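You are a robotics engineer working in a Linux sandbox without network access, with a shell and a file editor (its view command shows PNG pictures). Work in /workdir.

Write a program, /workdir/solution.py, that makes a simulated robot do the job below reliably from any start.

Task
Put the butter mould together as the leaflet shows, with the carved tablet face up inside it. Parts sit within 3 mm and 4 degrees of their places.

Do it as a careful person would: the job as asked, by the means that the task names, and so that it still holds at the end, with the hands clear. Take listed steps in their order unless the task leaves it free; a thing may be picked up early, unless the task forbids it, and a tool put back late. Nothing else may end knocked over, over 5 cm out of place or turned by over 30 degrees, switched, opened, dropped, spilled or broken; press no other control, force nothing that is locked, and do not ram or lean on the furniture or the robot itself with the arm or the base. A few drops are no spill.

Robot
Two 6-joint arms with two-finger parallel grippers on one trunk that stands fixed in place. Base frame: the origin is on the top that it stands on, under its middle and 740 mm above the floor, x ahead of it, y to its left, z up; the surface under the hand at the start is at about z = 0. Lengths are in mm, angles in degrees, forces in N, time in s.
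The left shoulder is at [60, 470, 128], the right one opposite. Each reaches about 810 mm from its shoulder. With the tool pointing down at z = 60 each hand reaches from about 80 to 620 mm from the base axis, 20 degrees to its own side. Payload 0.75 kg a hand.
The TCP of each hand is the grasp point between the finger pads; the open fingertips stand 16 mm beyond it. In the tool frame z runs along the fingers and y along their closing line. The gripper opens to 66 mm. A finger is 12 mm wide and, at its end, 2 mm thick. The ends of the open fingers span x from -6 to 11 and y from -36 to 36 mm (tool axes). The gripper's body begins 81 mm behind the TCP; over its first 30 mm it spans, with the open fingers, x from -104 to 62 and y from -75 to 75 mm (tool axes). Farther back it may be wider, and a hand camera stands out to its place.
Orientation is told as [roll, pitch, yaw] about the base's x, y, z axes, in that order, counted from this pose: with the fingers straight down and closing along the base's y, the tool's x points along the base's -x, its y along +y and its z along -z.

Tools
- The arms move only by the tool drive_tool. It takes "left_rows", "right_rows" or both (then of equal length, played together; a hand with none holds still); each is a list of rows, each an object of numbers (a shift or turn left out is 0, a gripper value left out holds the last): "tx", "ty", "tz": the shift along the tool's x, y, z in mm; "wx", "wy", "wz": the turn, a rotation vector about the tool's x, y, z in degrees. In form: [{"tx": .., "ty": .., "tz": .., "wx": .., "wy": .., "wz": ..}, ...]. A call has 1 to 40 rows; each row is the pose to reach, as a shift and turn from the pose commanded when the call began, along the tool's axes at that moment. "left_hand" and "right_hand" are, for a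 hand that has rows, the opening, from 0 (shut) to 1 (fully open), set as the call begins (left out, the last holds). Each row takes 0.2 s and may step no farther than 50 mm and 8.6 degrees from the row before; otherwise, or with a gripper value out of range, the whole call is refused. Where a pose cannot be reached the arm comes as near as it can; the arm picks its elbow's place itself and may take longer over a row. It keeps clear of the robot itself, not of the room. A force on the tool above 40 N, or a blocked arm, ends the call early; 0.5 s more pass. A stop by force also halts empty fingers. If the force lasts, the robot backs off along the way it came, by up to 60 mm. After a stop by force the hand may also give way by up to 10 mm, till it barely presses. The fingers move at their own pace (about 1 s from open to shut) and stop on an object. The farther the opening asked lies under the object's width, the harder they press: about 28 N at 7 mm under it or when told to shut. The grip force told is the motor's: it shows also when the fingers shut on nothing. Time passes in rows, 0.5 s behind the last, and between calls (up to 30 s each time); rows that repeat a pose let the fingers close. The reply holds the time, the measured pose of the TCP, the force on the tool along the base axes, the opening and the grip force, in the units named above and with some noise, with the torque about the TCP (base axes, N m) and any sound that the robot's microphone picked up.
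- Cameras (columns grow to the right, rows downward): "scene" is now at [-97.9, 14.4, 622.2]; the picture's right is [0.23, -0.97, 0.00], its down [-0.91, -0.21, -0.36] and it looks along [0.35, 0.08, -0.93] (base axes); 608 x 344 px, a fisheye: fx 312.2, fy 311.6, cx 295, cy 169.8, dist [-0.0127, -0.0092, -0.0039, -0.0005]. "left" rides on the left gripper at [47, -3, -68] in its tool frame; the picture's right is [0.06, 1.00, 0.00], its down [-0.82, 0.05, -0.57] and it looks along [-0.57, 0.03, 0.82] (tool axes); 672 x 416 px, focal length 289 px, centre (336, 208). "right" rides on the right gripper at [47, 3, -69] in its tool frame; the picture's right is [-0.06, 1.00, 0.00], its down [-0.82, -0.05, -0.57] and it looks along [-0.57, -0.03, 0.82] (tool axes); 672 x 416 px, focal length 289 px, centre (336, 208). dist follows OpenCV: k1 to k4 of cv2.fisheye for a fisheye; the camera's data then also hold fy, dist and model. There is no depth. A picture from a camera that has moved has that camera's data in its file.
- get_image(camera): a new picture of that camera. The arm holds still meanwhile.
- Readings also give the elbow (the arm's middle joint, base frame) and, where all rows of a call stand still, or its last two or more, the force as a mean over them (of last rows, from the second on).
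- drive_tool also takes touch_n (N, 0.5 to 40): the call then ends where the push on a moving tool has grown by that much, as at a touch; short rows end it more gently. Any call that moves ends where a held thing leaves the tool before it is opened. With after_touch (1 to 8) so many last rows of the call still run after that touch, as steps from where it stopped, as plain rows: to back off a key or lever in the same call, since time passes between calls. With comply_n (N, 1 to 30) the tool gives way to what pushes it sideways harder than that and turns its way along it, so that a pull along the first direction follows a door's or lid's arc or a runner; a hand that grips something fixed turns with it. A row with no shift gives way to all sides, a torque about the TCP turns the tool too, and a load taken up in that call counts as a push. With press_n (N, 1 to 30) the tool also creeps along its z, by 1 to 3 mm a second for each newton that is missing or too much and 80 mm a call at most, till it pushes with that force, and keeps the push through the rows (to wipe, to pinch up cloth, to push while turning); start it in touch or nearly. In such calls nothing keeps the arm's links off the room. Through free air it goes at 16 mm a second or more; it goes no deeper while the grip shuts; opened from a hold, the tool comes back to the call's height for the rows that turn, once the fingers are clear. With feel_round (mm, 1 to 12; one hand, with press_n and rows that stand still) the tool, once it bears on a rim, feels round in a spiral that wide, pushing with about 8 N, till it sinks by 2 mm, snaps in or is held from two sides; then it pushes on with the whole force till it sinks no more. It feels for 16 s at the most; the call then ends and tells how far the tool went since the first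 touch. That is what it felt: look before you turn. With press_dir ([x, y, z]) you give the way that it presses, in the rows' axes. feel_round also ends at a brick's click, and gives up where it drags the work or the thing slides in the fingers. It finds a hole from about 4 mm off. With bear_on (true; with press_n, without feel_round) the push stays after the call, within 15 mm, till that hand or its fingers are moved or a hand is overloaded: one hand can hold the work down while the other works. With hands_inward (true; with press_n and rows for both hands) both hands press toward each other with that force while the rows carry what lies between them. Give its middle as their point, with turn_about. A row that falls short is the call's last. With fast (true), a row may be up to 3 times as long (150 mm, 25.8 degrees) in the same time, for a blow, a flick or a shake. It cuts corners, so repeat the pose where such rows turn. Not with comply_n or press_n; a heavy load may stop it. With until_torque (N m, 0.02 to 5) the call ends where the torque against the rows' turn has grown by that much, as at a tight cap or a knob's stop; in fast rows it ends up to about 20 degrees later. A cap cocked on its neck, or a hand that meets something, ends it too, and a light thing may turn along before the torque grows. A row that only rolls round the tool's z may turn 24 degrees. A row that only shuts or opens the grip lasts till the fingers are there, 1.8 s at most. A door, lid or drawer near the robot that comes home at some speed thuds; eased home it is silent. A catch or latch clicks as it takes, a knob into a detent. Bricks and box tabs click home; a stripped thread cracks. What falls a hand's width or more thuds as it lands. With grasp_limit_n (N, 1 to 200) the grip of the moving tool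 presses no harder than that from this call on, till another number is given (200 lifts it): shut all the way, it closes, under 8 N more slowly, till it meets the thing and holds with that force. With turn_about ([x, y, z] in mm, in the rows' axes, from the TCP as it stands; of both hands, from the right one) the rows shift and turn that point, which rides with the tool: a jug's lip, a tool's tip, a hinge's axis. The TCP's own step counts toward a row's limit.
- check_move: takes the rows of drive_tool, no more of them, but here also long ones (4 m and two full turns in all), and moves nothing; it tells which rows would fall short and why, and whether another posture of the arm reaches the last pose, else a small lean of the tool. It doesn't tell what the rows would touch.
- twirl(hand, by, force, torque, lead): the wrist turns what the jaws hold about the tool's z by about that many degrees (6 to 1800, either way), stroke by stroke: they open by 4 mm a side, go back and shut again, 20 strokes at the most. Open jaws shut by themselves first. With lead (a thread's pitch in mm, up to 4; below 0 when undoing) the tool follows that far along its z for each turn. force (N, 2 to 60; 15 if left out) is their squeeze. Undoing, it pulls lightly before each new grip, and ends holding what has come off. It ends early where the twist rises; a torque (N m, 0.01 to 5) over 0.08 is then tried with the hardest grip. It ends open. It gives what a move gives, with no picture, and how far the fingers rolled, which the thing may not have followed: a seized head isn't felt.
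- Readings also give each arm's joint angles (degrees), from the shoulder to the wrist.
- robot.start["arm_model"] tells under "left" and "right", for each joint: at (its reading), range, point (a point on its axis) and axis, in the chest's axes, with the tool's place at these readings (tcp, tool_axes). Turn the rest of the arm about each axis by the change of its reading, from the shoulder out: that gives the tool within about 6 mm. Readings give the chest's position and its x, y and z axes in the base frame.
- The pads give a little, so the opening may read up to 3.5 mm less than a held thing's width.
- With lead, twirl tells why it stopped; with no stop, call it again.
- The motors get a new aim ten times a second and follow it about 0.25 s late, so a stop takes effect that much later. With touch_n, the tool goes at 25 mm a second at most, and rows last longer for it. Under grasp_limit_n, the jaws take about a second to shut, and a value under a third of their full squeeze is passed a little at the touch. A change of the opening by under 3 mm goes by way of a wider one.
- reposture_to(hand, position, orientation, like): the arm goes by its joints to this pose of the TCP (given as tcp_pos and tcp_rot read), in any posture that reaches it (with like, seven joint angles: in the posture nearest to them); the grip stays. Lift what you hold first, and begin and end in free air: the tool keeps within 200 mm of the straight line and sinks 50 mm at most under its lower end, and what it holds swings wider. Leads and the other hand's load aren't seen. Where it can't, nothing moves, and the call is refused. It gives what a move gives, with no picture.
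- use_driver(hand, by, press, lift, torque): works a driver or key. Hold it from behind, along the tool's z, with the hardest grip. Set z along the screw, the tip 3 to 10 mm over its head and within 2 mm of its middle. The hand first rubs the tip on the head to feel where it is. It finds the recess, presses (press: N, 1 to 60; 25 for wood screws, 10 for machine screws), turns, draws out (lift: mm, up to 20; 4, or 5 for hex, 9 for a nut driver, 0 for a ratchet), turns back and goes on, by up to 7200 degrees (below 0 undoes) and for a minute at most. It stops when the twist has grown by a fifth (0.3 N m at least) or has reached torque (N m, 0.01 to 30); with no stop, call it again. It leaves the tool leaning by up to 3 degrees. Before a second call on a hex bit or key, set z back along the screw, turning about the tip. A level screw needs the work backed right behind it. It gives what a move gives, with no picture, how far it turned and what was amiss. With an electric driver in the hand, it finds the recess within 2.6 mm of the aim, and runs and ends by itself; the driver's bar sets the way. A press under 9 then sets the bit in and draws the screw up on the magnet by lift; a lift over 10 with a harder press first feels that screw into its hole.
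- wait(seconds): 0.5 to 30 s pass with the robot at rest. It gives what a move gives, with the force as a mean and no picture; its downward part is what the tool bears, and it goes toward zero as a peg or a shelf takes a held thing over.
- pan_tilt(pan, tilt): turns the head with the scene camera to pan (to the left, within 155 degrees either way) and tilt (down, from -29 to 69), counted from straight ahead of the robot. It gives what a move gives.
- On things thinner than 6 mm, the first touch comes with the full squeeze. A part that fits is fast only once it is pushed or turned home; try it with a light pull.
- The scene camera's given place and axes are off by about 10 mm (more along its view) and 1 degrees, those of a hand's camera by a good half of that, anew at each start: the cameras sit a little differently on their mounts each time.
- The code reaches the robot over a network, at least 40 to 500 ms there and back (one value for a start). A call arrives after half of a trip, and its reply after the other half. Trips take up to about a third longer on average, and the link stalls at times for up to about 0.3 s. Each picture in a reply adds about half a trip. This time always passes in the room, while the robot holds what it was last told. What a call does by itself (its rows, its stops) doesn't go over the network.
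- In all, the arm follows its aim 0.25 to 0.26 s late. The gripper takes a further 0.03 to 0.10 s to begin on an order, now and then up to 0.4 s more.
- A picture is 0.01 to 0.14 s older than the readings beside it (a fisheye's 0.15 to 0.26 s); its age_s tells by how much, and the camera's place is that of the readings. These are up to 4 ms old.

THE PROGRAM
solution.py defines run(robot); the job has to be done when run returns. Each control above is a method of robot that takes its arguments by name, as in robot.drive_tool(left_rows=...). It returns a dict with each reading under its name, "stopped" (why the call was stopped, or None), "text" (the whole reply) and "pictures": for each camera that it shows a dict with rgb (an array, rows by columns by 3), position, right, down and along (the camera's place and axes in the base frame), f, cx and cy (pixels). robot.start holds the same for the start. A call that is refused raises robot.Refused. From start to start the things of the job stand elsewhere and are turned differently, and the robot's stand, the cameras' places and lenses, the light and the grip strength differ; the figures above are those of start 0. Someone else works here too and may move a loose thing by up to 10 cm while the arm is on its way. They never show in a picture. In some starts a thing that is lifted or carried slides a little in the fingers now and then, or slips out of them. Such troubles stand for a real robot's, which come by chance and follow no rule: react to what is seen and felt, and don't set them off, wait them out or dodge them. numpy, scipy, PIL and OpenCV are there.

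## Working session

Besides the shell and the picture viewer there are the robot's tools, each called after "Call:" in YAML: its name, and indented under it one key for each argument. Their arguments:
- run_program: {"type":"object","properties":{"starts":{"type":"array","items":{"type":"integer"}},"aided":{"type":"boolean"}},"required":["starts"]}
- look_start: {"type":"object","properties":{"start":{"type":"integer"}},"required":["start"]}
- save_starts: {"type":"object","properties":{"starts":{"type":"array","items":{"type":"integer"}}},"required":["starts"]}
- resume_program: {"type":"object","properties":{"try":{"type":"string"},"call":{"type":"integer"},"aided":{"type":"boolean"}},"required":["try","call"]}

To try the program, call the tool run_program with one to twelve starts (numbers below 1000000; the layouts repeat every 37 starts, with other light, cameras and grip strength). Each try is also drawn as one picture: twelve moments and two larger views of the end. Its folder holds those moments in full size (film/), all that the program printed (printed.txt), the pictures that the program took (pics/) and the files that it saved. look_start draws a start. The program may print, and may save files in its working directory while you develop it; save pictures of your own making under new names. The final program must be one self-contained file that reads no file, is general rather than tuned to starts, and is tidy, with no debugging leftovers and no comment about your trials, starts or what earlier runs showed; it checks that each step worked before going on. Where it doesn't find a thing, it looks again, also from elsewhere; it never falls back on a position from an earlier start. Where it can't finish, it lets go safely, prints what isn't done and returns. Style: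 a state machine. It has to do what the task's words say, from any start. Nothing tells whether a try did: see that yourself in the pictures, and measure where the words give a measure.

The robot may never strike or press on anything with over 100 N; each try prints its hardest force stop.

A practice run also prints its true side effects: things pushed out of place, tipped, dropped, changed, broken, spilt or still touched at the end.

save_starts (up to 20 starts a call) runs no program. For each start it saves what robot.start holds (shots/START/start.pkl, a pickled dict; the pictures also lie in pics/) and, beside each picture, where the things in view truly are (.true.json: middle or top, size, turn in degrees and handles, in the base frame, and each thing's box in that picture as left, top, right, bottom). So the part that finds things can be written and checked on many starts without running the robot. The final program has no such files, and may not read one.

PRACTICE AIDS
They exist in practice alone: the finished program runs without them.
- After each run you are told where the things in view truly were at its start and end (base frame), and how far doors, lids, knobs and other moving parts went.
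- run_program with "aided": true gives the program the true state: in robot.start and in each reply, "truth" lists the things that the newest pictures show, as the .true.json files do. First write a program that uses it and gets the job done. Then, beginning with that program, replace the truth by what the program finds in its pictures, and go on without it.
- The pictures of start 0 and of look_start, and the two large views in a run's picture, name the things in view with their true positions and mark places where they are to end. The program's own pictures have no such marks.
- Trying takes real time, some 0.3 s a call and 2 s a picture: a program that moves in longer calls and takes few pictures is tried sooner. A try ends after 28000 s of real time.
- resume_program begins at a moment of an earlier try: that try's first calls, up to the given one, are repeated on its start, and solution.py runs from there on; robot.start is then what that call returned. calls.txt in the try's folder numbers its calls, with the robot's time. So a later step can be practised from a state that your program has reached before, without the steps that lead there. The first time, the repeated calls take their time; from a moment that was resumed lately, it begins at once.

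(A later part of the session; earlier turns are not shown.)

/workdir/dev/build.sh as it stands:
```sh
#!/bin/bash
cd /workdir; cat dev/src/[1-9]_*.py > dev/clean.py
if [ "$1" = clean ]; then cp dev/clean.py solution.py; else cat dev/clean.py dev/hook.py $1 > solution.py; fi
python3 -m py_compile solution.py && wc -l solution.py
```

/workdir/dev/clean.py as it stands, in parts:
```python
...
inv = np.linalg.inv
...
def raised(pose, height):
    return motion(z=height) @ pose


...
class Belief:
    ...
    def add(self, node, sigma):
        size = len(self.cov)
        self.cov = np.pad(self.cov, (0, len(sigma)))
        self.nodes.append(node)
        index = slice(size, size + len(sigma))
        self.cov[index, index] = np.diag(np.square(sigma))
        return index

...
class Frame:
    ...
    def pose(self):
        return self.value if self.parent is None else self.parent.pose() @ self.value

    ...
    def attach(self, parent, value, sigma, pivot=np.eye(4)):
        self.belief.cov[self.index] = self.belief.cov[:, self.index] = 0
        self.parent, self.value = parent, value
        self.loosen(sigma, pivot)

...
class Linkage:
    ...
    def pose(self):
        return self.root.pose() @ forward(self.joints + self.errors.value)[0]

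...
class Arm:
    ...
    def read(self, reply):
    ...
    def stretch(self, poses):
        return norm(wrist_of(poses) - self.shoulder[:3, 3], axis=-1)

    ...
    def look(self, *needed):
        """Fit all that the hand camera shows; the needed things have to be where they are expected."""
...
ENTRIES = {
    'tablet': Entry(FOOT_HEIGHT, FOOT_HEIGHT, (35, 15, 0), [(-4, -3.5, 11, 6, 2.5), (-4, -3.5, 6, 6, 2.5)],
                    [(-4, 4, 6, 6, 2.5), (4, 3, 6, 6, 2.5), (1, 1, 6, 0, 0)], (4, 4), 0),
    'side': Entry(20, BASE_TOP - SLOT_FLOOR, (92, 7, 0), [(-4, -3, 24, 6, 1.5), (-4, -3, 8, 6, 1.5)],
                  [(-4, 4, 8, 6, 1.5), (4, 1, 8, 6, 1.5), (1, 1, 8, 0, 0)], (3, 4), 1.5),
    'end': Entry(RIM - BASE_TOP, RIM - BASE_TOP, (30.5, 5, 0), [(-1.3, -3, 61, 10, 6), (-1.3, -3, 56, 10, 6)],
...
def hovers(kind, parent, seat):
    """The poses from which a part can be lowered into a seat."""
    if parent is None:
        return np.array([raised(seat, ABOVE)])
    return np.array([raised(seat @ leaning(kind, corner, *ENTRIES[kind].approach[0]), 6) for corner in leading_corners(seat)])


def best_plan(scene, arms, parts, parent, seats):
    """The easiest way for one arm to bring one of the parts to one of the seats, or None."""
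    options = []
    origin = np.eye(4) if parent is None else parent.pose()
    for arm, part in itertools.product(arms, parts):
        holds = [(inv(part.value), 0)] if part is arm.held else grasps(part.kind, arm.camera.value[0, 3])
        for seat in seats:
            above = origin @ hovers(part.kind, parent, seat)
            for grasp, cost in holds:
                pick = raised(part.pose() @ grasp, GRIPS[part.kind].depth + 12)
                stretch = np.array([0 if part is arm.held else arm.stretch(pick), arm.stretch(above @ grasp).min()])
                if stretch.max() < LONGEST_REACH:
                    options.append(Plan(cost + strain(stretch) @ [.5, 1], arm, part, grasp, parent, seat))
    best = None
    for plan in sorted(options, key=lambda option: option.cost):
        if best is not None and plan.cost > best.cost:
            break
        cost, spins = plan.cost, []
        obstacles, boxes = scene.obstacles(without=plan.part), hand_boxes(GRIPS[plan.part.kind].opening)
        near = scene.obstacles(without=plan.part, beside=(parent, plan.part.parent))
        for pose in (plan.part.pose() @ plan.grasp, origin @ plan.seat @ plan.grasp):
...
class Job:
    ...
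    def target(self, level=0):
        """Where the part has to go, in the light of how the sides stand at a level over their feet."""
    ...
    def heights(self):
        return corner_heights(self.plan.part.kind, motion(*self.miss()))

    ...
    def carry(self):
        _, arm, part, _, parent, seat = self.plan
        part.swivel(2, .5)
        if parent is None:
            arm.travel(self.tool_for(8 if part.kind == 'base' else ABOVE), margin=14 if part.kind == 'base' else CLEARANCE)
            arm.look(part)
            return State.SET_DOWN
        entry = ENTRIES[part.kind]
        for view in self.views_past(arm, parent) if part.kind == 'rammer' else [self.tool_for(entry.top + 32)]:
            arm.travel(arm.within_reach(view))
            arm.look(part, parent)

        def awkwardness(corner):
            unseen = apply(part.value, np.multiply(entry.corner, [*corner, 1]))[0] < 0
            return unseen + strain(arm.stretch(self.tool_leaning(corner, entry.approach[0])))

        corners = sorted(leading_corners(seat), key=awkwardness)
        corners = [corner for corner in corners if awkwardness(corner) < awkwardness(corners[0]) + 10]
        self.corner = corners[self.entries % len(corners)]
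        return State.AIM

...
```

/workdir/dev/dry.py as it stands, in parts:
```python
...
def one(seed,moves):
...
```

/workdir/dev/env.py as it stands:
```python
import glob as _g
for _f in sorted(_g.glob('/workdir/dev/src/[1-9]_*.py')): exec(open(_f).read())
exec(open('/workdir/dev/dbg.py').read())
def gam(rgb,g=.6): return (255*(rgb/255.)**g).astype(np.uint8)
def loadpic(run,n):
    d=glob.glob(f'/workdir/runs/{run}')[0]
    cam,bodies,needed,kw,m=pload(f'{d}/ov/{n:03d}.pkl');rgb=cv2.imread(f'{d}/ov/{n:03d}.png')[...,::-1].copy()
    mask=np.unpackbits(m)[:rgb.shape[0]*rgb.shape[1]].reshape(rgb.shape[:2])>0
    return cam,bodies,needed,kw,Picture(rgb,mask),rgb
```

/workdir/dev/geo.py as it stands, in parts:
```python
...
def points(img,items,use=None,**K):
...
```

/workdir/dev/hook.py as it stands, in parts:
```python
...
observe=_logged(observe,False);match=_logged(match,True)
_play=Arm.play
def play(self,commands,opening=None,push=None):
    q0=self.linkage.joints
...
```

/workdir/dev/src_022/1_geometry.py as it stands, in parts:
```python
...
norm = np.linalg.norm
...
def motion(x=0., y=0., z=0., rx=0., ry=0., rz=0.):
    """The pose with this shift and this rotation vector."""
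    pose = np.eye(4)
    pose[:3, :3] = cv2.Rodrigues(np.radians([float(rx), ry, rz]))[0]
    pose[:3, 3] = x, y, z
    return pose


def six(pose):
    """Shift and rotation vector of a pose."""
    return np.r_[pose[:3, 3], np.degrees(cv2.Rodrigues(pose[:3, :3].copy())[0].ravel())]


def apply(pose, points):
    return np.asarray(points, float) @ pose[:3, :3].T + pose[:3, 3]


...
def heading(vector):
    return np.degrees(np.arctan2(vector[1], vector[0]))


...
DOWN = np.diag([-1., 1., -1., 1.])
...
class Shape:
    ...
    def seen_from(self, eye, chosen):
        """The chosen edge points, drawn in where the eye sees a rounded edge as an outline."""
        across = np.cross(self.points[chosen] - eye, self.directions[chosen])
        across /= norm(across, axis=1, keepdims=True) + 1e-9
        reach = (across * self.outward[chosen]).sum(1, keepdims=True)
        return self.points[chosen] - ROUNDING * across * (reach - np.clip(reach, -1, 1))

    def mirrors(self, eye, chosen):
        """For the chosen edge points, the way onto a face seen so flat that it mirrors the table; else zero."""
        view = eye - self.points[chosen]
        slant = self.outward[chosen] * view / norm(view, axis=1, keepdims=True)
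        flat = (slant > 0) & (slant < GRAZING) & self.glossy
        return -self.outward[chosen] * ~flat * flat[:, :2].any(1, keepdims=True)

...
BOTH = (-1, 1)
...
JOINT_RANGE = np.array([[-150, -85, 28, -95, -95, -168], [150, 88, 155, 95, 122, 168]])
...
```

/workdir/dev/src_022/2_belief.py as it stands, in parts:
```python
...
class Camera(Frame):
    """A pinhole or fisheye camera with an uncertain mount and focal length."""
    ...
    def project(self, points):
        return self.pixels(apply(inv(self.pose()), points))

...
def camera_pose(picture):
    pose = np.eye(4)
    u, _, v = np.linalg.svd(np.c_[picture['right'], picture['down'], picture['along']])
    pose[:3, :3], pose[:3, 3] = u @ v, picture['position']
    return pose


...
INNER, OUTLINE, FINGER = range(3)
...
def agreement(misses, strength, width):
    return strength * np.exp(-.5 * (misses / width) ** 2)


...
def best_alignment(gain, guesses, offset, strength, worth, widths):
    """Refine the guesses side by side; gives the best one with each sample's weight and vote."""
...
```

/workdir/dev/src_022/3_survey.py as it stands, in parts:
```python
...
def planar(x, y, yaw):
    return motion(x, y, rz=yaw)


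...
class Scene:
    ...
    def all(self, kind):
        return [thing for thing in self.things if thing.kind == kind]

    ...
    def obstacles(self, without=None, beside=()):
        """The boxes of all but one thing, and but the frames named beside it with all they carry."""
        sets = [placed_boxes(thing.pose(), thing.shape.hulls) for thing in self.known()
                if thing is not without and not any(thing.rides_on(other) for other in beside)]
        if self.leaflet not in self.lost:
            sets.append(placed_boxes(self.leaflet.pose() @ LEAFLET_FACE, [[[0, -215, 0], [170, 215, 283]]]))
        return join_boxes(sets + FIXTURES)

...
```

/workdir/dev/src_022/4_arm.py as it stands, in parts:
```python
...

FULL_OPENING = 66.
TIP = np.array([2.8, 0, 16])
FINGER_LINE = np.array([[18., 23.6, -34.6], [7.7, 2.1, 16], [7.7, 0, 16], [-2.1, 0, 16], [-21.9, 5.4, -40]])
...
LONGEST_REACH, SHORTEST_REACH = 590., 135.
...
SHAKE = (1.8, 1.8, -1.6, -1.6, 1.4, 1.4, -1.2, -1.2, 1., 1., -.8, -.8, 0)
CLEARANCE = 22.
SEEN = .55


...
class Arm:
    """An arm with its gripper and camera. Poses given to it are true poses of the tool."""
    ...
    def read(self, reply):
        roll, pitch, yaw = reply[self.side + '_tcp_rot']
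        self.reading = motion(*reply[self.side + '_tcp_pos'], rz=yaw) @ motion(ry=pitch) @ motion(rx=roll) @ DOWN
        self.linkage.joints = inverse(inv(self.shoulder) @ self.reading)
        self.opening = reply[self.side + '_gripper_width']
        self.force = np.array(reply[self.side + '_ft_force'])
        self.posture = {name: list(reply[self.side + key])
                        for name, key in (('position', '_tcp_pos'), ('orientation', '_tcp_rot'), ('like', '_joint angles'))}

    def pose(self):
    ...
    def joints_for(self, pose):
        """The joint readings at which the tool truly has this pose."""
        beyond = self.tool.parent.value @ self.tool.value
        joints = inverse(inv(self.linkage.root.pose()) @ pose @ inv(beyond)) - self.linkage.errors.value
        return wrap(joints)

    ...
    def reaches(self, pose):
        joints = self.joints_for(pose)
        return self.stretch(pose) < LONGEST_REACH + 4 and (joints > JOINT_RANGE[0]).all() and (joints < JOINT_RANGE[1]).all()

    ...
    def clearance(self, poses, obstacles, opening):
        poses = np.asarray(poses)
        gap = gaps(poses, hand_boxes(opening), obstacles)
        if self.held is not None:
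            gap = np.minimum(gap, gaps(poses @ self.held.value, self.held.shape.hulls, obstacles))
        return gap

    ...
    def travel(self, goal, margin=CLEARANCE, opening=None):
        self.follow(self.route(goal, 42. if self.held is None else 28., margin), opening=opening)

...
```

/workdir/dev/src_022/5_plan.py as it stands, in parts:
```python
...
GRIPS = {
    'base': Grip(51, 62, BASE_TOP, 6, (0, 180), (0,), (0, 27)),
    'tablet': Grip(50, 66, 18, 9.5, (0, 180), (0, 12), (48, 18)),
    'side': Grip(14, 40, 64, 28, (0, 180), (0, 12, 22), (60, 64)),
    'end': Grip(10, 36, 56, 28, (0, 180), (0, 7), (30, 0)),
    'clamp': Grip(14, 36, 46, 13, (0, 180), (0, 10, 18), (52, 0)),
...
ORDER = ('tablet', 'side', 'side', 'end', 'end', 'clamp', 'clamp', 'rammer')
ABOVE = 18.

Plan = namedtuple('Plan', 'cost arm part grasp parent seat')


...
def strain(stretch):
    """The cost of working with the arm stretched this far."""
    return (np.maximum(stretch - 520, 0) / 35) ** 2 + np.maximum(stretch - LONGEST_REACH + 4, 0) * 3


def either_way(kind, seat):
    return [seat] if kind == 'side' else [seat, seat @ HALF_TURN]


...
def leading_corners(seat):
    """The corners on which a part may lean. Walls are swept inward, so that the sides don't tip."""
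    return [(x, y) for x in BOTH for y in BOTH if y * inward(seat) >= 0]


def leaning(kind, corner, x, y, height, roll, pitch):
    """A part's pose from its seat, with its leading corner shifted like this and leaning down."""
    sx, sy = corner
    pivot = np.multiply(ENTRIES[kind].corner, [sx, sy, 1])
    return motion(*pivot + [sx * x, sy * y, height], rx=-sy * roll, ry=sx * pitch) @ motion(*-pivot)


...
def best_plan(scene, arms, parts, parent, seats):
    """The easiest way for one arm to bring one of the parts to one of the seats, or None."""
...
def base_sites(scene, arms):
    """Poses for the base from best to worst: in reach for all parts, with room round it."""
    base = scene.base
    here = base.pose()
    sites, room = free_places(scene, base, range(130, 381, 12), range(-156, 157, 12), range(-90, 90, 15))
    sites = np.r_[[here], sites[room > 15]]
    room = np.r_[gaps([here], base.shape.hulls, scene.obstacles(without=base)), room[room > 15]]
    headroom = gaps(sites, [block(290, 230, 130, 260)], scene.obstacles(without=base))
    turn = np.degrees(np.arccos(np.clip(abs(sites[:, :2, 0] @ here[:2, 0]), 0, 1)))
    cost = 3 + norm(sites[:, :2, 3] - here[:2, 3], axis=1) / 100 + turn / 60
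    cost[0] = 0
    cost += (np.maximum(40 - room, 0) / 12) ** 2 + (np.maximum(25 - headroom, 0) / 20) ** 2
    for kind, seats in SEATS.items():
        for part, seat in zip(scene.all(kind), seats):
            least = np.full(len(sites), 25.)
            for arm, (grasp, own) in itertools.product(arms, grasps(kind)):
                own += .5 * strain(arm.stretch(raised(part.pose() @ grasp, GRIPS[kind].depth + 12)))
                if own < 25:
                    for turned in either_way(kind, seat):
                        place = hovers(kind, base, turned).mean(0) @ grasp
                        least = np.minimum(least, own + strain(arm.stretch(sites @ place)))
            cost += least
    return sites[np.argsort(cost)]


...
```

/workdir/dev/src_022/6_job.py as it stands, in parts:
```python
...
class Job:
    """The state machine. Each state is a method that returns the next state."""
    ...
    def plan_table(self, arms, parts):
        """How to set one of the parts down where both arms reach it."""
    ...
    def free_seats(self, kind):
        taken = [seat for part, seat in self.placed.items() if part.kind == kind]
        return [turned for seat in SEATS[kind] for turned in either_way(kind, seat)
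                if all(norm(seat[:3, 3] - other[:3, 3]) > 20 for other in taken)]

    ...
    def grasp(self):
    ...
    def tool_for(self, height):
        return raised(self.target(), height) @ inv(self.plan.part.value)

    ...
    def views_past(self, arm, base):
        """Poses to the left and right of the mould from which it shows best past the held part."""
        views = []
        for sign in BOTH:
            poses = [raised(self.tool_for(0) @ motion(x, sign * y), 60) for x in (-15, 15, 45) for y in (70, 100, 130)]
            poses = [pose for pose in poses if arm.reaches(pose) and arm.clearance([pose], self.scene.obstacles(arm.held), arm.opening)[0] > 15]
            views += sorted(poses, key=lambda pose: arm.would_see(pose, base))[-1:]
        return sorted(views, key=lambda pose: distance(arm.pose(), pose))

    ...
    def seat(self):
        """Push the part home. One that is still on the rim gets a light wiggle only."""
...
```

```bash
cd /workdir; cat dev/ed.py; python3 - <<'E'
exec(open('/workdir/dev/ed.py').read())
s=open(J).read()
s=s.replace('''        arm.look(part, parent)

    def straighten(self):''','''        arm.look(part, parent)
        if self.heights().min() < -3:
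            # Nothing sinks below its seat, so the fit is wrong; the highest corner is all that counts.
            level = raised(self.target(), max(0, self.heights().max()))
            part.attach(arm.tool, inv(arm.pose()) @ level, (2, 1, 2, 1, 3, 1))

    def straighten(self):''')
open(J,'w').write(s)
s=open(P).read()
s=s.replace('''            above = origin @ hovers(part.kind, parent, seat)
''','''            above = origin @ hovers(part.kind, parent, seat)
            upright = raised(origin @ seat, 0 if parent is None else ENTRIES[part.kind].rim)
''')
s=s.replace('''                stretch = np.array([0 if part is arm.held else arm.stretch(pick), arm.stretch(above @ grasp).min()])
''','''                stretch = np.array([0 if part is arm.held else arm.stretch(pick),
                                    max(arm.stretch(above @ grasp).min(), arm.stretch(upright @ grasp))])
''')
open(P,'w').write(s)
E
dev/build.sh; python3 -m pyflakes dev/clean.py 2>&1 | head; awk 'length>120{print FILENAME": "FNR": "length}' dev/src/*.py | wc -l; nproc; cat dev/dry.py
```

```text
def sub(p,a,b,new):
    s=open(p).read();assert s.count(a)>=1,a;i=s.index(a);j=s.index(b,i) if b else i+len(a);open(p,'w').write(s[:i]+new+s[j:])
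G,B,S,A,P,J=[f'/workdir/dev/src/{n}.py' for n in('1_geometry','2_belief','3_survey','4_arm','5_plan','6_job')];H='/workdir/dev/hook.py'
1882 solution.py
python3.13: No module named pyflakes
22
2
# kinematic dry run of the state machine: python3 dev/dry.py FROM TO [moves]
exec(open('/workdir/dev/env.py').read())
cv2.setNumThreads(1)
import traceback
np.set_printoptions(precision=0)
class R:
    class Refused(Exception):pass
LOG=[];J=[None]
def play(self,commands,opening=None,push=None):
    j=J[0]
    if opening is not None: self.opening=max(opening,GRIPS[j.plan.part.kind].width-1) if opening==0 else opening
    for q in commands:
        if ((q<JOINT_RANGE[0]-4)|(q>JOINT_RANGE[1]+4)).any(): LOG.append(f'JOINT {j.state} {q}');break
    self.linkage.joints=self.aim
    if push is not None and self.held is not None:
        h=j.miss()[2]
        if j.state!='enter': self.linkage.joints=self.joints_for(raised(self.pose(),-h))
    self.command=self.reading=self.shoulder@forward(self.linkage.joints)[0]
Arm.play=play;Arm.anchor=lambda s:None
_follow=Arm.follow
def follow(self,poses,**kw):
    j=J[0]
    ob=j.scene.obstacles(without=j.plan and j.plan.part)
    g=gaps(poses,hand_boxes(self.opening),ob).min()
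    if g<-1:LOG.append(f'TOUCH {j.state} {j.plan.part.kind} {g:.0f}')
    if j.state in('enter','seat') and max(self.stretch(p) for p in poses)>LONGEST_REACH-.01:LOG.append(f'FAR {j.state} {j.plan.part.kind}')
    _follow(self,poses,**kw)
Arm.follow=lambda s,poses,shake=False,opening=None,push=None:follow(s,poses,shake=shake,opening=opening,push=push)
def look(self,*needed):
    for t in needed:
        n=self.would_see(self.pose(),t)
        if n<25: raise Missing(f'the {t.kind} shows only {n}')
        if n<45:LOG.append(f'few {J[0].state} {t.kind} {n}')
        t.grooves=1
Arm.look=look;Scene.survey=lambda s:None
def one(seed,moves):
    rng=np.random.default_rng(seed)
    j=J[0]=pload(sorted(glob.glob('/workdir/runs/020_start27/st/*_choose.pkl'),key=lambda p:int(p.split('/')[-1].split('_')[0]))[0],R())
    LOG.clear()
    for a in j.arms:a.picture=Picture(np.zeros((416,672,3),np.uint8));a.aim=a.linkage.joints
    tr=json.load(open(f'/workdir/shots/{seed%37}/pics/000_scene.true.json'))['things'];used=set()
    for t in tr:
        k=NAMES[t['name']];T=truth_pose(t);T[2,3]=0
        if k=='leaflet':
            T=T if T[0,0]>0 else T@HALF_TURN;j.scene.leaflet.value=T@motion(x=-96)
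        elif k not in('side','end'):
            b=[b for b in j.scene.all(k) if b not in used][0];used.add(b);b.value=T
    assert len(used)==7
    for k,(kind,seats) in RACKS.items():
        for b,s in zip(j.scene.all(kind),seats):b.value=s@(HALF_TURN if rng.random()<.5 else np.eye(4))
    when=set(rng.integers(0,9,moves).tolist());state=State.CHOOSE;costs=[];n=0
    while state is not State.DONE:
        j.state=state.name.lower()
        if state is State.INSPECT:
            n+=1
            if n-1 in when:
                b=j.plan.part
                while b.parent is not None:b=b.parent
                for _ in range(100):
                    a=rng.uniform(0,360);T=motion(*rng.uniform(40,100)*np.array([np.cos(a),np.sin(a)]))@b.value@motion(rz=rng.uniform(-20,20))
                    if gaps([T],b.shape.hulls,j.scene.obstacles(beside=[b]))[0]>8 and T[0,3]>-40:
                        b.value=T;LOG.append(f'moved {b.kind}');state=State.CHOOSE;break
                if state is State.CHOOSE:continue
        if state is State.GRASP:costs.append(f"{j.plan.part.kind[0]}{'T'*(j.plan.parent is None)}{j.plan.cost:.0f}")
        try: state=getattr(j,j.state)()
        except Trouble as t: LOG.append(f'TROUBLE {j.state} {t}');state=j.recover(state,t)
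        if state is State.FINISH:break
    print(seed,'OK' if not j.left_to_do() else 'FAIL',' '.join(costs),'|','; '.join(f'{k}'+(f' x{v}' if v>1 else '') for k,v in Counter(LOG).items())[:400],flush=True)
if __name__=='__main__':
  for s in range(int(sys.argv[1]),int(sys.argv[2])):
    try:one(s,int(sys.argv[3]) if len(sys.argv)>3 else 0)
    except Exception:print(s,traceback.format_exc()[-700:])
```

```bash
cd /workdir; export OMP_NUM_THREADS=1; (python3 dev/dry.py 0 19 > /tmp/d1.txt 2>&1 &) ; python3 dev/dry.py 19 37 > /tmp/d2.txt 2>&1; sleep 30; cat /tmp/d1.txt /tmp/d2.txt | cut -c1-200
```

```text
0 OK bT0 t1 s2 s2 e0 e2 c1 c1 r2 | few seat end 40
1 OK bT0 t1 s2 s2 e0 e1 c1 c2 r2 | 
2 OK bT0 t2 s2 s2 e0 e0 c2 c3 r3 | 
3 OK bT2 t2 s2 s5 e0 e3 c2 c3 r4 | few seat end 40
4 OK t1 s2 s3 e1 e2 c1 c5 r3 | few seat end 40
5 OK t2 s2 s3 e0 e1 c1 c3 r1 | 
6 OK t1 s2 s2 e0 e2 c1 c5 r5 | few seat end 40
7 OK t1 s2 sT3 s17 e1 e2 c1 c1 r1 | FAR seat side; few seat end 40
8 OK bT0 t1 s2 s2 e1 e3 c1 c4 r0 | few seat end 40
9 OK bT0 t1 s2 s2 e0 e3 c1 c5 r1 | 
10 OK bT0 t1 s2 s2 e0 e1 c1 c2 r2 | 
11 OK bT0 t1 s2 s4 e0 e1 c1 c1 r1 | 
12 OK bT0 t1 s2 s2 e1 e3 c1 c3 r0 | few seat end 40
13 OK bT0 t1 s2 s2 e0 e4 c1 c1 r2 | 
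14 OK bT0 bT0 bT0 t1 s2 s2 e0 e1 c1 cT1 c1 r3 | 
15 OK bT0 t1 s2 s2 e0 e0 c1 c1 r2 | 
16 OK t1 s3 s4 e1 e3 c1 c2 r1 | few seat end 40
17 OK bT0 t1 s2 s2 e0 e1 c1 c1 r3 | 
18 OK bT0 t1 s2 s2 e0 e1 c1 c1 r2 | 
19 OK bT0 t1 s2 s2 e0 e1 c1 c1 r2 | 
20 OK bT0 t4 s2 s2 e0 e1 c2 c5 r3 | 
21 OK bT1 t2 s2 s2 e0 eT0 e2 c1 c4 r1 | 
22 OK t1 s2 sT2 s4 e0 e5 c1 c2 r0 | few seat end 40
23 OK bT0 t1 s2 s2 e0 e3 c1 c2 r1 | few seat end 40
24 OK bT0 t1 s2 s3 e0 e1 c1 c1 r2 | 
25 OK bT0 t1 s2 s4 e0 e2 c1 c1 r1 | 
26 OK t1 s2 s3 e0 e2 c1 c4 r3 | 
27 OK t1 s2 s2 e0 e3 c1 c4 r1 | 
28 OK bT1 bT0 bT0 t1 s2 s2 e1 e3 c1 c1 r2 | few seat end 40
29 OK t1 s2 s2 e0 e1 c1 c2 r1 | 
30 OK t2 s2 s2 e0 e0 c1 c1 r1 | 
31 OK bT0 t1 s2 s2 e0 e1 c1 c1 r2 | 
32 OK bT0 t1 s2 s2 e0 e5 c1 c2 r1 | few seat end 40
33 OK bT0 t1 s2 s2 e0 e1 c1 c2 r1 | 
34 OK bT0 t1 s2 s2 e0 e0 c1 c2 r3 | 
35 OK bT0 t1 s2 s2 e2 e2 c1 c1 r3 | 
36 OK bT0 t1 s2 s2 e1 e3 c1 c5 r1 | few seat end 40
```

```bash
cd /workdir; awk 'length>120{print FILENAME":"FNR": "$0}' dev/src/*.py | sed 's#dev/src/##'; python3 - <<'E'
import ast,re,collections
src=open('/workdir/dev/clean.py').read()
t=ast.parse(src)
names=collections.Counter(re.findall(r'\w+',src))
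defs=set()
for n in ast.walk(t):
    if isinstance(n,(ast.FunctionDef,ast.ClassDef)):defs.add(n.name)
    if isinstance(n,ast.Name) and isinstance(n.ctx,ast.Store):defs.add(n.id)
    if isinstance(n,ast.Attribute) and isinstance(n.ctx,ast.Store):defs.add(n.attr)
print([d for d in defs if names[d]<2])
loads=set(n.attr for n in ast.walk(t) if isinstance(n,ast.Attribute) and isinstance(n.ctx,ast.Load))
print('attrs never read',set(n.attr for n in ast.walk(t) if isinstance(n,ast.Attribute) and isinstance(n.ctx,ast.Store))-loads)
for f in ast.walk(t):
    if isinstance(f,ast.FunctionDef):
        st={n.id for n in ast.walk(f) if isinstance(n,ast.Name) and isinstance(n.ctx,ast.Store)}|{a.arg for a in f.args.args}
        ld={n.id for n in ast.walk(f) if isinstance(n,ast.Name) and isinstance(n.ctx,ast.Load)}
        u=st-ld-{'_','self'}
        if u:print(f.name,u)
E
```

```text
2_belief.py:218:         offset = along[side:-side] + step / 2 * np.clip((before - after) / np.minimum(before - 2 * here + after, -1e-6), -1, 1)
2_belief.py:254:         found.append((np.full(keep.sum(), owner), apply(pose, shape.points[keep]), apply(pose, shape.seen_from(viewpoint, keep)),
2_belief.py:265:     return samples._replace(normal=samples.normal * sign, slope=samples.slope * sign, weight=2 / (1 + lengths[line] / 10),
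2_belief.py:278:     table = np.log(.15 + agreement(offset[:, None] - np.arange(-span, span + 1)[:, None], strength[few, None], blur).max(-1))
2_belief.py:330:         solution, weights, votes = best_alignment(gain, guesses, offset, strength, samples.weight, np.geomspace(blur * 1.3, .7, 8))
3_survey.py:34:             self.planes[height] = (self.camera.project(np.stack([x, y, np.full_like(x, height)], -1)) - .5).astype(np.float32)
4_arm.py:59:         self.camera = Camera(belief, self.tool, inv(self.reading) @ camera_pose(picture), (3.5, 3, 6.5, .35, .35, .35), picture)
4_arm.py:78:                         for name, key in (('position', '_tcp_pos'), ('orientation', '_tcp_rot'), ('like', '_joint angles'))}
4_arm.py:94:         return self.stretch(pose) < LONGEST_REACH + 4 and (joints > JOINT_RANGE[0]).all() and (joints < JOINT_RANGE[1]).all()
4_arm.py:125:             count = int(np.ceil(max(norm(b[:3] - a[:3]) / pace, (norm(b[3:5] - a[3:5]) + abs(b[5] - a[5])) / turn_pace)))
4_arm.py:144:         detours = [np.r_[middle[:2] + shift, 0, middle[3:5], turn] for shift in ((-70, 0), (0, 90), (0, -90), (70, 0), (-140, 0))
4_arm.py:151:             aside = np.array([[norm(pose[:2, 3] - other[:2, 3]) + 90 * norm(pose[:3, 0] - other[:3, 0]) for pose in poses]
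4_arm.py:174:             rows = list(itertools.takewhile(lambda row: norm(row[3:]) < 165, (six(inv(self.command) @ pose) for pose in poses[:40])))
4_arm.py:175:             order = {self.side + '_rows': [dict(zip(('tx', 'ty', 'tz', 'wx', 'wy', 'wz'), map(float, row))) for row in rows]}
4_arm.py:260:         return self.shoulder @ motion(rz=self.outward * swing) @ motion(x=260, z=125) @ motion(rz=-self.outward * swing) @ DOWN
5_plan.py:45:                     [(-2.5, -2.5, 23, 7, 3.5), (-2.5, -2.5, 14.5, 7, 3.5), (2, 2, 14.5, 7, 3.5), (1, 1, 11, 0, 0)], [], (0, 0), 0),
5_plan.py:111:     return np.array([raised(seat @ leaning(kind, corner, *ENTRIES[kind].approach[0]), 6) for corner in leading_corners(seat)])
6_job.py:30: VIEWS = ((0, 45, 110), (0, 20, 85), (0, 70, 95), (180, 45, 100), (0, -10, 120), (180, 10, 120), (90, 45, 110), (-90, 45, 110))
6_job.py:145:                 self.plan = arm.held.kind == kind and best_plan(self.scene, [arm], [arm.held], base, self.free_seats(kind)) \
6_job.py:256:         return parent.pose() @ planar(*(left + right)[:2] / 2, heading(left - right) - 90) @ motion(x=-seat[0, 3]) @ seat
6_job.py:279:             arm.travel(self.tool_for(8 if part.kind == 'base' else ABOVE), margin=14 if part.kind == 'base' else CLEARANCE)
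6_job.py:301:             poses = [pose for pose in poses if arm.reaches(pose) and arm.clearance([pose], self.scene.obstacles(arm.held), arm.opening)[0] > 15]
['inspect', 'finish', 'retreat', 'give_up', 'set_down', 'release', 'prepare', 'check', 'enter', 'lift_out', 'force']
attrs never read {'force'}
```

```bash
cd /workdir; python3 - <<'E'
exec(open('/workdir/dev/ed.py').read())
def rep(p,a,b):
    s=open(p).read();assert s.count(a)==1,(s.count(a),a);open(p,'w').write(s.replace(a,b))
rep(B,'''        offset = along[side:-side] + step / 2 * np.clip((before - after) / np.minimum(before - 2 * here + after, -1e-6), -1, 1)
''','''        bend = np.minimum(before - 2 * here + after, -1e-6)
        offset = along[side:-side] + step / 2 * np.clip((before - after) / bend, -1, 1)
''')
rep(B,'''        found.append((np.full(keep.sum(), owner), apply(pose, shape.points[keep]), apply(pose, shape.seen_from(viewpoint, keep)),
                      shape.directions[keep] @ pose[:3, :3].T, shape.edge[keep] + 1000 * owner,
                      shape.mirrors(viewpoint, keep) @ pose[:3, :3].T))
''','''        found.append((np.full(keep.sum(), owner), apply(pose, shape.points[keep]),
                      apply(pose, shape.seen_from(viewpoint, keep)), shape.directions[keep] @ pose[:3, :3].T,
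                      shape.edge[keep] + 1000 * owner, shape.mirrors(viewpoint, keep) @ pose[:3, :3].T))
''')
rep(B,'''    return samples._replace(normal=samples.normal * sign, slope=samples.slope * sign, weight=2 / (1 + lengths[line] / 10),
                            kind=np.where(colder, OUTLINE, INNER))
''','''    return samples._replace(normal=samples.normal * sign, slope=samples.slope * sign,
                            kind=np.where(colder, OUTLINE, INNER), weight=2 / (1 + lengths[line] / 10))
''')
rep(B,'''    table = np.log(.15 + agreement(offset[:, None] - np.arange(-span, span + 1)[:, None], strength[few, None], blur).max(-1))
''','''    misses = offset[:, None] - np.arange(-span, span + 1)[:, None]
    table = np.log(.15 + agreement(misses, strength[few, None], blur).max(-1))
''')
rep(B,'''        solution, weights, votes = best_alignment(gain, guesses, offset, strength, samples.weight, np.geomspace(blur * 1.3, .7, 8))
''','''        widths = np.geomspace(blur * 1.3, .7, 8)
        solution, weights, votes = best_alignment(gain, guesses, offset, strength, samples.weight, widths)
''')
rep(S,'''            self.planes[height] = (self.camera.project(np.stack([x, y, np.full_like(x, height)], -1)) - .5).astype(np.float32)
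        return cv2.remap(image.astype(np.float32), self.planes[height], None, cv2.INTER_LINEAR)
''','''            pixels = self.camera.project(np.stack([x, y, np.full_like(x, height)], -1))
            self.planes[height] = (pixels - .5).astype(np.float32)
        return cv2.remap(image.astype(np.float32), self.planes[height], None, cv2.INTER_LINEAR)
''')
rep(A,'''        self.camera = Camera(belief, self.tool, inv(self.reading) @ camera_pose(picture), (3.5, 3, 6.5, .35, .35, .35), picture)
''','''        mount = inv(self.reading) @ camera_pose(picture)
        self.camera = Camera(belief, self.tool, mount, (3.5, 3, 6.5, .35, .35, .35), picture)
''')
rep(A,'''        self.force = np.array(reply[self.side + '_ft_force'])
        self.posture = {name: list(reply[self.side + key])
                        for name, key in (('position', '_tcp_pos'), ('orientation', '_tcp_rot'), ('like', '_joint angles'))}
''','''        self.posture = {'position': list(reply[self.side + '_tcp_pos']), 'orientation': [roll, pitch, yaw],
                        'like': list(reply[self.side + '_joint angles'])}
''')
rep(A,'''        return self.stretch(pose) < LONGEST_REACH + 4 and (joints > JOINT_RANGE[0]).all() and (joints < JOINT_RANGE[1]).all()
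''','''        return self.stretch(pose) < LONGEST_REACH + 4 and (joints == np.clip(joints, *JOINT_RANGE)).all()
''')
rep(A,'''            count = int(np.ceil(max(norm(b[:3] - a[:3]) / pace, (norm(b[3:5] - a[3:5]) + abs(b[5] - a[5])) / turn_pace)))
''','''            turn = norm(b[3:5] - a[3:5]) + abs(b[5] - a[5])
            count = int(np.ceil(max(norm(b[:3] - a[:3]) / pace, turn / turn_pace)))
''')
rep(A,'''        detours = [np.r_[middle[:2] + shift, 0, middle[3:5], turn] for shift in ((-70, 0), (0, 90), (0, -90), (70, 0), (-140, 0))
                   for turn in (middle[5], start[5], end[5])]
''','''        detours = [np.r_[middle[:2] + shift, 0, middle[3:5], turn]
                   for shift in DETOURS for turn in (middle[5], start[5], end[5])]
''')
rep(A,'''CLEARANCE = 22.
''','''CLEARANCE = 22.
DETOURS = ((-70, 0), (0, 90), (0, -90), (70, 0), (-140, 0))
''')
rep(A,'''            aside = np.array([[norm(pose[:2, 3] - other[:2, 3]) + 90 * norm(pose[:3, 0] - other[:3, 0]) for pose in poses]
                              for other in ends])
''','''            aside = np.array([[norm(pose[:2, 3] - other[:2, 3]) + 90 * norm(pose[:3, 0] - other[:3, 0])
                               for pose in poses] for other in ends])
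''')
rep(A,'''            rows = list(itertools.takewhile(lambda row: norm(row[3:]) < 165, (six(inv(self.command) @ pose) for pose in poses[:40])))
            order = {self.side + '_rows': [dict(zip(('tx', 'ty', 'tz', 'wx', 'wy', 'wz'), map(float, row))) for row in rows]}
''','''            rows = [six(inv(self.command) @ pose) for pose in poses[:40]]
            rows = list(itertools.takewhile(lambda row: norm(row[3:]) < 165, rows))
            order = {self.side + '_rows': [dict(zip(ROW_KEYS, map(float, row))) for row in rows]}
''')
rep(A,'''FULL_OPENING = 66.
''','''ROW_KEYS = ('tx', 'ty', 'tz', 'wx', 'wy', 'wz')
FULL_OPENING = 66.
''')
rep(A,'''        return self.shoulder @ motion(rz=self.outward * swing) @ motion(x=260, z=125) @ motion(rz=-self.outward * swing) @ DOWN
''','''        return self.shoulder @ motion(*apply(motion(rz=self.outward * swing), [260, 0, 125])) @ DOWN
''')
rep(P,'''                    [(-2.5, -2.5, 23, 7, 3.5), (-2.5, -2.5, 14.5, 7, 3.5), (2, 2, 14.5, 7, 3.5), (1, 1, 11, 0, 0)], [], (0, 0), 0),
''','''                    [(-2.5, -2.5, 23, 7, 3.5), (-2.5, -2.5, 14.5, 7, 3.5), (2, 2, 14.5, 7, 3.5), (1, 1, 11, 0, 0)],
                    [], (0, 0), 0),
''')
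rep(P,'''    return np.array([raised(seat @ leaning(kind, corner, *ENTRIES[kind].approach[0]), 6) for corner in leading_corners(seat)])
''','''    start = ENTRIES[kind].approach[0]
    return np.array([raised(seat @ leaning(kind, corner, *start), 6) for corner in leading_corners(seat)])
''')
rep(P,'''                own += .5 * strain(arm.stretch(raised(part.pose() @ grasp, GRIPS[kind].depth + 12)))
                if own < 25:
                    for turned in either_way(kind, seat):
                        place = hovers(kind, base, turned).mean(0) @ grasp
                        least = np.minimum(least, own + strain(arm.stretch(sites @ place)))
''','''                own += min(.5 * strain(arm.stretch(raised(part.pose() @ grasp, GRIPS[kind].depth + 12))), HAND_OVER)
                for turned in either_way(kind, seat):
                    place = hovers(kind, base, turned).mean(0) @ grasp
                    least = np.minimum(least, own + strain(arm.stretch(sites @ place)))
''')
rep(P,'''ABOVE = 18.
''','''ABOVE = 18.
# The cost of setting a part down on the way, so that the other arm can take it on.
HAND_OVER = 10.
''')
rep(J,'''VIEWS = ((0, 45, 110), (0, 20, 85), (0, 70, 95), (180, 45, 100), (0, -10, 120), (180, 10, 120), (90, 45, 110), (-90, 45, 110))
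''','''VIEWS = ((0, 45, 110), (0, 20, 85), (0, 70, 95), (180, 45, 100),
         (0, -10, 120), (180, 10, 120), (90, 45, 110), (-90, 45, 110))
''')
rep(J,'''                self.plan = arm.held.kind == kind and best_plan(self.scene, [arm], [arm.held], base, self.free_seats(kind)) \\
                    or self.plan_table([arm], [arm.held])
''','''                seats = self.free_seats(kind) if arm.held.kind == kind else []
                self.plan = best_plan(self.scene, [arm], [arm.held], base, seats) or self.plan_table([arm], [arm.held])
''')
rep(J,'''        return parent.pose() @ planar(*(left + right)[:2] / 2, heading(left - right) - 90) @ motion(x=-seat[0, 3]) @ seat
''','''        between = planar(*(left + right)[:2] / 2, heading(left - right) - 90)
        return parent.pose() @ between @ motion(x=-seat[0, 3]) @ seat
''')
rep(J,'''            arm.travel(self.tool_for(8 if part.kind == 'base' else ABOVE), margin=14 if part.kind == 'base' else CLEARANCE)
''','''            height, margin = (8, 14) if part.kind == 'base' else (ABOVE, CLEARANCE)
            arm.travel(self.tool_for(height), margin)
''')
rep(J,'''        views = []
        for sign in BOTH:''','''        views, obstacles = [], self.scene.obstacles(without=arm.held)
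        for sign in BOTH:''')
rep(J,'''            poses = [pose for pose in poses if arm.reaches(pose) and arm.clearance([pose], self.scene.obstacles(arm.held), arm.opening)[0] > 15]
''','''            room = arm.clearance(poses, obstacles, arm.opening)
            poses = [pose for pose, gap in zip(poses, room) if gap > 15 and arm.reaches(pose)]
''')
rep(H,'''_play=Arm.play
''','''_read=Arm.read
def read(self,reply):
    _read(self,reply);self.force=np.array(reply[self.side+'_ft_force'])
Arm.read=read
_play=Arm.play
''')
E
dev/build.sh; awk 'length>120{print FILENAME":"FNR}' dev/src/*.py; export OMP_NUM_THREADS=1; (python3 dev/dry.py 0 19 > /tmp/d1.txt 2>&1 &) ; python3 dev/dry.py 19 37 > /tmp/d2.txt 2>&1; sleep 40; cat /tmp/d1.txt /tmp/d2.txt | sed 's/few seat end 40//' | cut -c1-200
```

```text
1901 solution.py
0 OK bT0 t1 s2 s2 e0 e2 c1 c1 r2 | 
1 OK bT0 t1 s2 s2 e0 e1 c1 c2 r2 | 
2 OK bT0 t2 s2 s2 e0 e0 c2 c3 r3 | 
3 OK bT2 t2 s2 s5 e0 e3 c2 c3 r4 | 
4 OK t1 s2 s3 e1 e2 c1 c5 r3 | 
5 OK t2 s2 s3 e0 e1 c1 c3 r1 | 
6 OK t1 s2 s2 e0 e2 c1 c5 r5 | 
7 OK t1 s2 sT3 s17 e1 e2 c1 c1 r1 | FAR seat side; 
8 OK bT0 t1 s2 s2 e1 e3 c1 c4 r0 | 
9 OK bT0 t1 s2 s2 e0 e3 c1 c5 r1 | 
10 OK bT0 t1 s2 s2 e0 e1 c1 c2 r2 | 
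11 OK bT0 t1 s2 s4 e0 e1 c1 c1 r1 | 
12 OK bT0 t1 s2 s2 e1 e3 c1 c3 r0 | 
13 OK bT0 t1 s2 s2 e0 e4 c1 c1 r2 | 
14 OK bT0 bT0 bT0 t1 s2 s2 e0 e1 c1 cT1 c1 r3 | 
15 OK bT0 t1 s2 s2 e0 e0 c1 c1 r2 | 
16 OK t1 s3 s4 e1 e3 c1 c2 r1 | 
17 OK bT0 t1 s2 s2 e0 e1 c1 c1 r3 | 
18 OK bT0 t1 s2 s2 e0 e1 c1 c1 r2 | 
19 OK bT0 t1 s2 s2 e0 e1 c1 c1 r2 | 
20 OK bT0 t4 s2 s2 e0 e1 c2 c5 r3 | 
21 OK bT1 t2 s2 s2 e0 eT0 e2 c1 c4 r1 | 
22 OK t1 s2 sT2 s4 e0 e5 c1 c2 r0 | 
23 OK bT0 t1 s2 s2 e0 e3 c1 c2 r1 | 
24 OK bT0 t1 s2 s3 e0 e1 c1 c1 r2 | 
25 OK bT0 t1 s2 s4 e0 e2 c1 c1 r1 | 
26 OK t1 s2 s3 e0 e2 c1 c4 r3 | 
27 OK t1 s2 s2 e0 e3 c1 c4 r1 | 
28 OK bT1 bT0 bT0 t1 s2 s2 e1 e3 c1 c1 r2 | 
29 OK t1 s2 s2 e0 e1 c1 c2 r1 | 
30 OK t2 s2 s2 e0 e0 c1 c1 r1 | 
31 OK bT0 t1 s2 s2 e0 e1 c1 c1 r2 | 
32 OK bT0 t1 s2 s2 e0 e5 c1 c2 r1 | 
33 OK bT0 t1 s2 s2 e0 e1 c1 c2 r1 | 
34 OK bT0 t1 s2 s2 e0 e0 c1 c2 r3 | 
35 OK bT0 t1 s2 s2 e2 e2 c1 c1 r3 | 
36 OK bT0 t1 s2 s2 e1 e3 c1 c5 r1 | 
```

```bash
cd /workdir; cat > /tmp/q.py <<'E'
import sys
sys.argv=['x']
src=open('/workdir/dev/dry.py').read().replace("if __name__=='__main__':","if 0:")
exec(src)
_g=Job.grasp
def g(self):
    p=self.plan
    print(p.arm.side,p.part.kind,round(p.cost,1),'at',p.part.pose()[:2,3],round(heading(p.part.pose()[:,0])),'grasp',six(p.grasp@DOWN),'seat',six(p.seat if p.parent is None else p.parent.pose()@p.seat),'stretch',p.arm.stretch(p.part.pose()@p.grasp).round(),p.arm.stretch((p.seat if p.parent is None else p.parent.pose()@p.seat)@p.grasp).round(), p.arm.joints_for(p.part.pose()@p.grasp)[5].round(),p.arm.joints_for((p.seat if p.parent is None else p.parent.pose()@p.seat)@p.grasp)[5].round())
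    return _g(self)
Job.grasp=g
for s in (7,14): one(s,0)
E
OMP_NUM_THREADS=1 python3 /tmp/q.py
```

```text
right tablet 1.0 at [ 225. -429.] -91 grasp [-9.  0. 24.  0.  0.  0.] seat [226. -44.  21.   0.   0.  35.] stretch 198.0 465.0 108.0 34.0
left side 2.2 at [207. 229.] -87 grasp [-20.   0.  52.   0.  -8.   0.] seat [ 207.  -17.   19.    0.    0. -145.] stretch 273.0 516.0 38.0 79.0
left side 2.6 at [151. 227.] -87 grasp [-20.   0.  53.   0. -16.   0.] seat [ 80.  60.   0.   0.   0. -90.] stretch 226.0 355.0 32.0 4.0
left side 17.4 at [80. 60.] -90 grasp [-19.   0.  52.   0.   8.   0.] seat [245. -71.  19.   0.   0.  35.] stretch 437.0 586.0 3.0 -105.0
left end 0.7 at [405. 200.] 91 grasp [  5.  -0.  44.  13.  -0. 180.] seat [270. -13.  27.   0.   0. 125.] stretch 435.0 515.0 58.0 -13.0
left end 1.7 at [403. 296.] -89 grasp [  5.  -0.  45.  25.  -0. 178.] seat [182. -75.  27.   0.   0. 125.] stretch 432.0 522.0 -131.0 -28.0
right clamp 0.9 at [ 376. -499.] 62 grasp [ 15.  -0.  49.   0.  -0. 180.] seat [165. -86.  53.   0.   0. 125.] stretch 345.0 443.0 115.0 131.0
right clamp 1.4 at [ 319. -241.] -171 grasp [   5.   -0.   48.   25.   -0. -178.] seat [287.  -2.  53.   0.   0. 125.] stretch 405.0 524.0 25.0 110.0
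right rammer 0.5 at [ 457. -302.] -99 grasp [ 0.  3. 53. -6.  6. 90.] seat [226. -44.  65.   0.   0.  35.] stretch 474.0 511.0 28.0 -52.0
7 OK t1 s2 sT3 s17 e1 e2 c1 c1 r1 | FAR seat side; few seat end 40
left base 0.2 at [375. 175.] -117 grasp [ -3.   0.  37.   0.  -0. 180.] seat [358. 108.   0.   0.   0. 180.] stretch 444.0 483.0 -106.0 -50.0
left base 0.0 at [358. 108.] -180 grasp [ 3.  0. 37.  0.  0.  0.] seat [358. 108.   0.   0.   0. 180.] stretch 480.0 480.0 129.0 129.0
left base 0.0 at [358. 108.] 180 grasp [ 3.  0. 37.  0.  0.  0.] seat [358. 108.   0.   0.   0. 180.] stretch 480.0 480.0 129.0 129.0
left tablet 0.7 at [163. 136.] -33 grasp [-9.  0. 24.  0.  0.  0.] seat [358. 108.  21.   0.   0.   0.] stretch 356.0 478.0 -41.0 -51.0
left side 1.7 at [258. 460.] -86 grasp [-20.   0.  52.   0.  -8.   0.] seat [358. 141.  19.   0.  -0. 180.] stretch 236.0 497.0 102.0 138.0
left side 1.7 at [314. 464.] 94 grasp [-20.   0.  52.   0.  -8.   0.] seat [358.  75.  19.   0.   0.   0.] stretch 292.0 489.0 -111.0 -60.0
left end 0.4 at [422. 383.] -96 grasp [-4.  0. 44.  0.  0.  0.] seat [304. 108.  27.   0.   0. -90.] stretch 391.0 456.0 83.0 34.0
left end 0.5 at [432. 479.] -96 grasp [-5.  0. 44.  0. -8.  0.] seat [412. 108.  27.   0.   0. -90.] stretch 396.0 503.0 107.0 49.0
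left clamp 1.1 at [213. -33.] -51 grasp [-15.   0.  49.   0.   0.   0.] seat [284. 108.  53.   0.   0. -90.] stretch 526.0 448.0 -23.0 33.0
right clamp 0.9 at [ 239. -150.] 54 grasp [-15.   0.  49.   0.   0.   0.] seat [160. -20.   0.   0.   0.  90.] stretch 372.0 462.0 7.0 -13.0
left clamp 1.3 at [160. -20.] 90 grasp [ 15.  -0.  49.   0.  -0. 180.] seat [432. 108.  53.   0.   0.  90.] stretch 500.0 537.0 12.0 47.0
left rammer 3.4 at [355. -54.] 75 grasp [  0.   3.  52. -13.  13.  89.] seat [358. 108.  65.   0.   0.   0.] stretch 574.0 462.0 127.0 -130.0
14 OK bT0 bT0 bT0 t1 s2 s2 e0 e1 c1 cT1 c1 r3 | 
```

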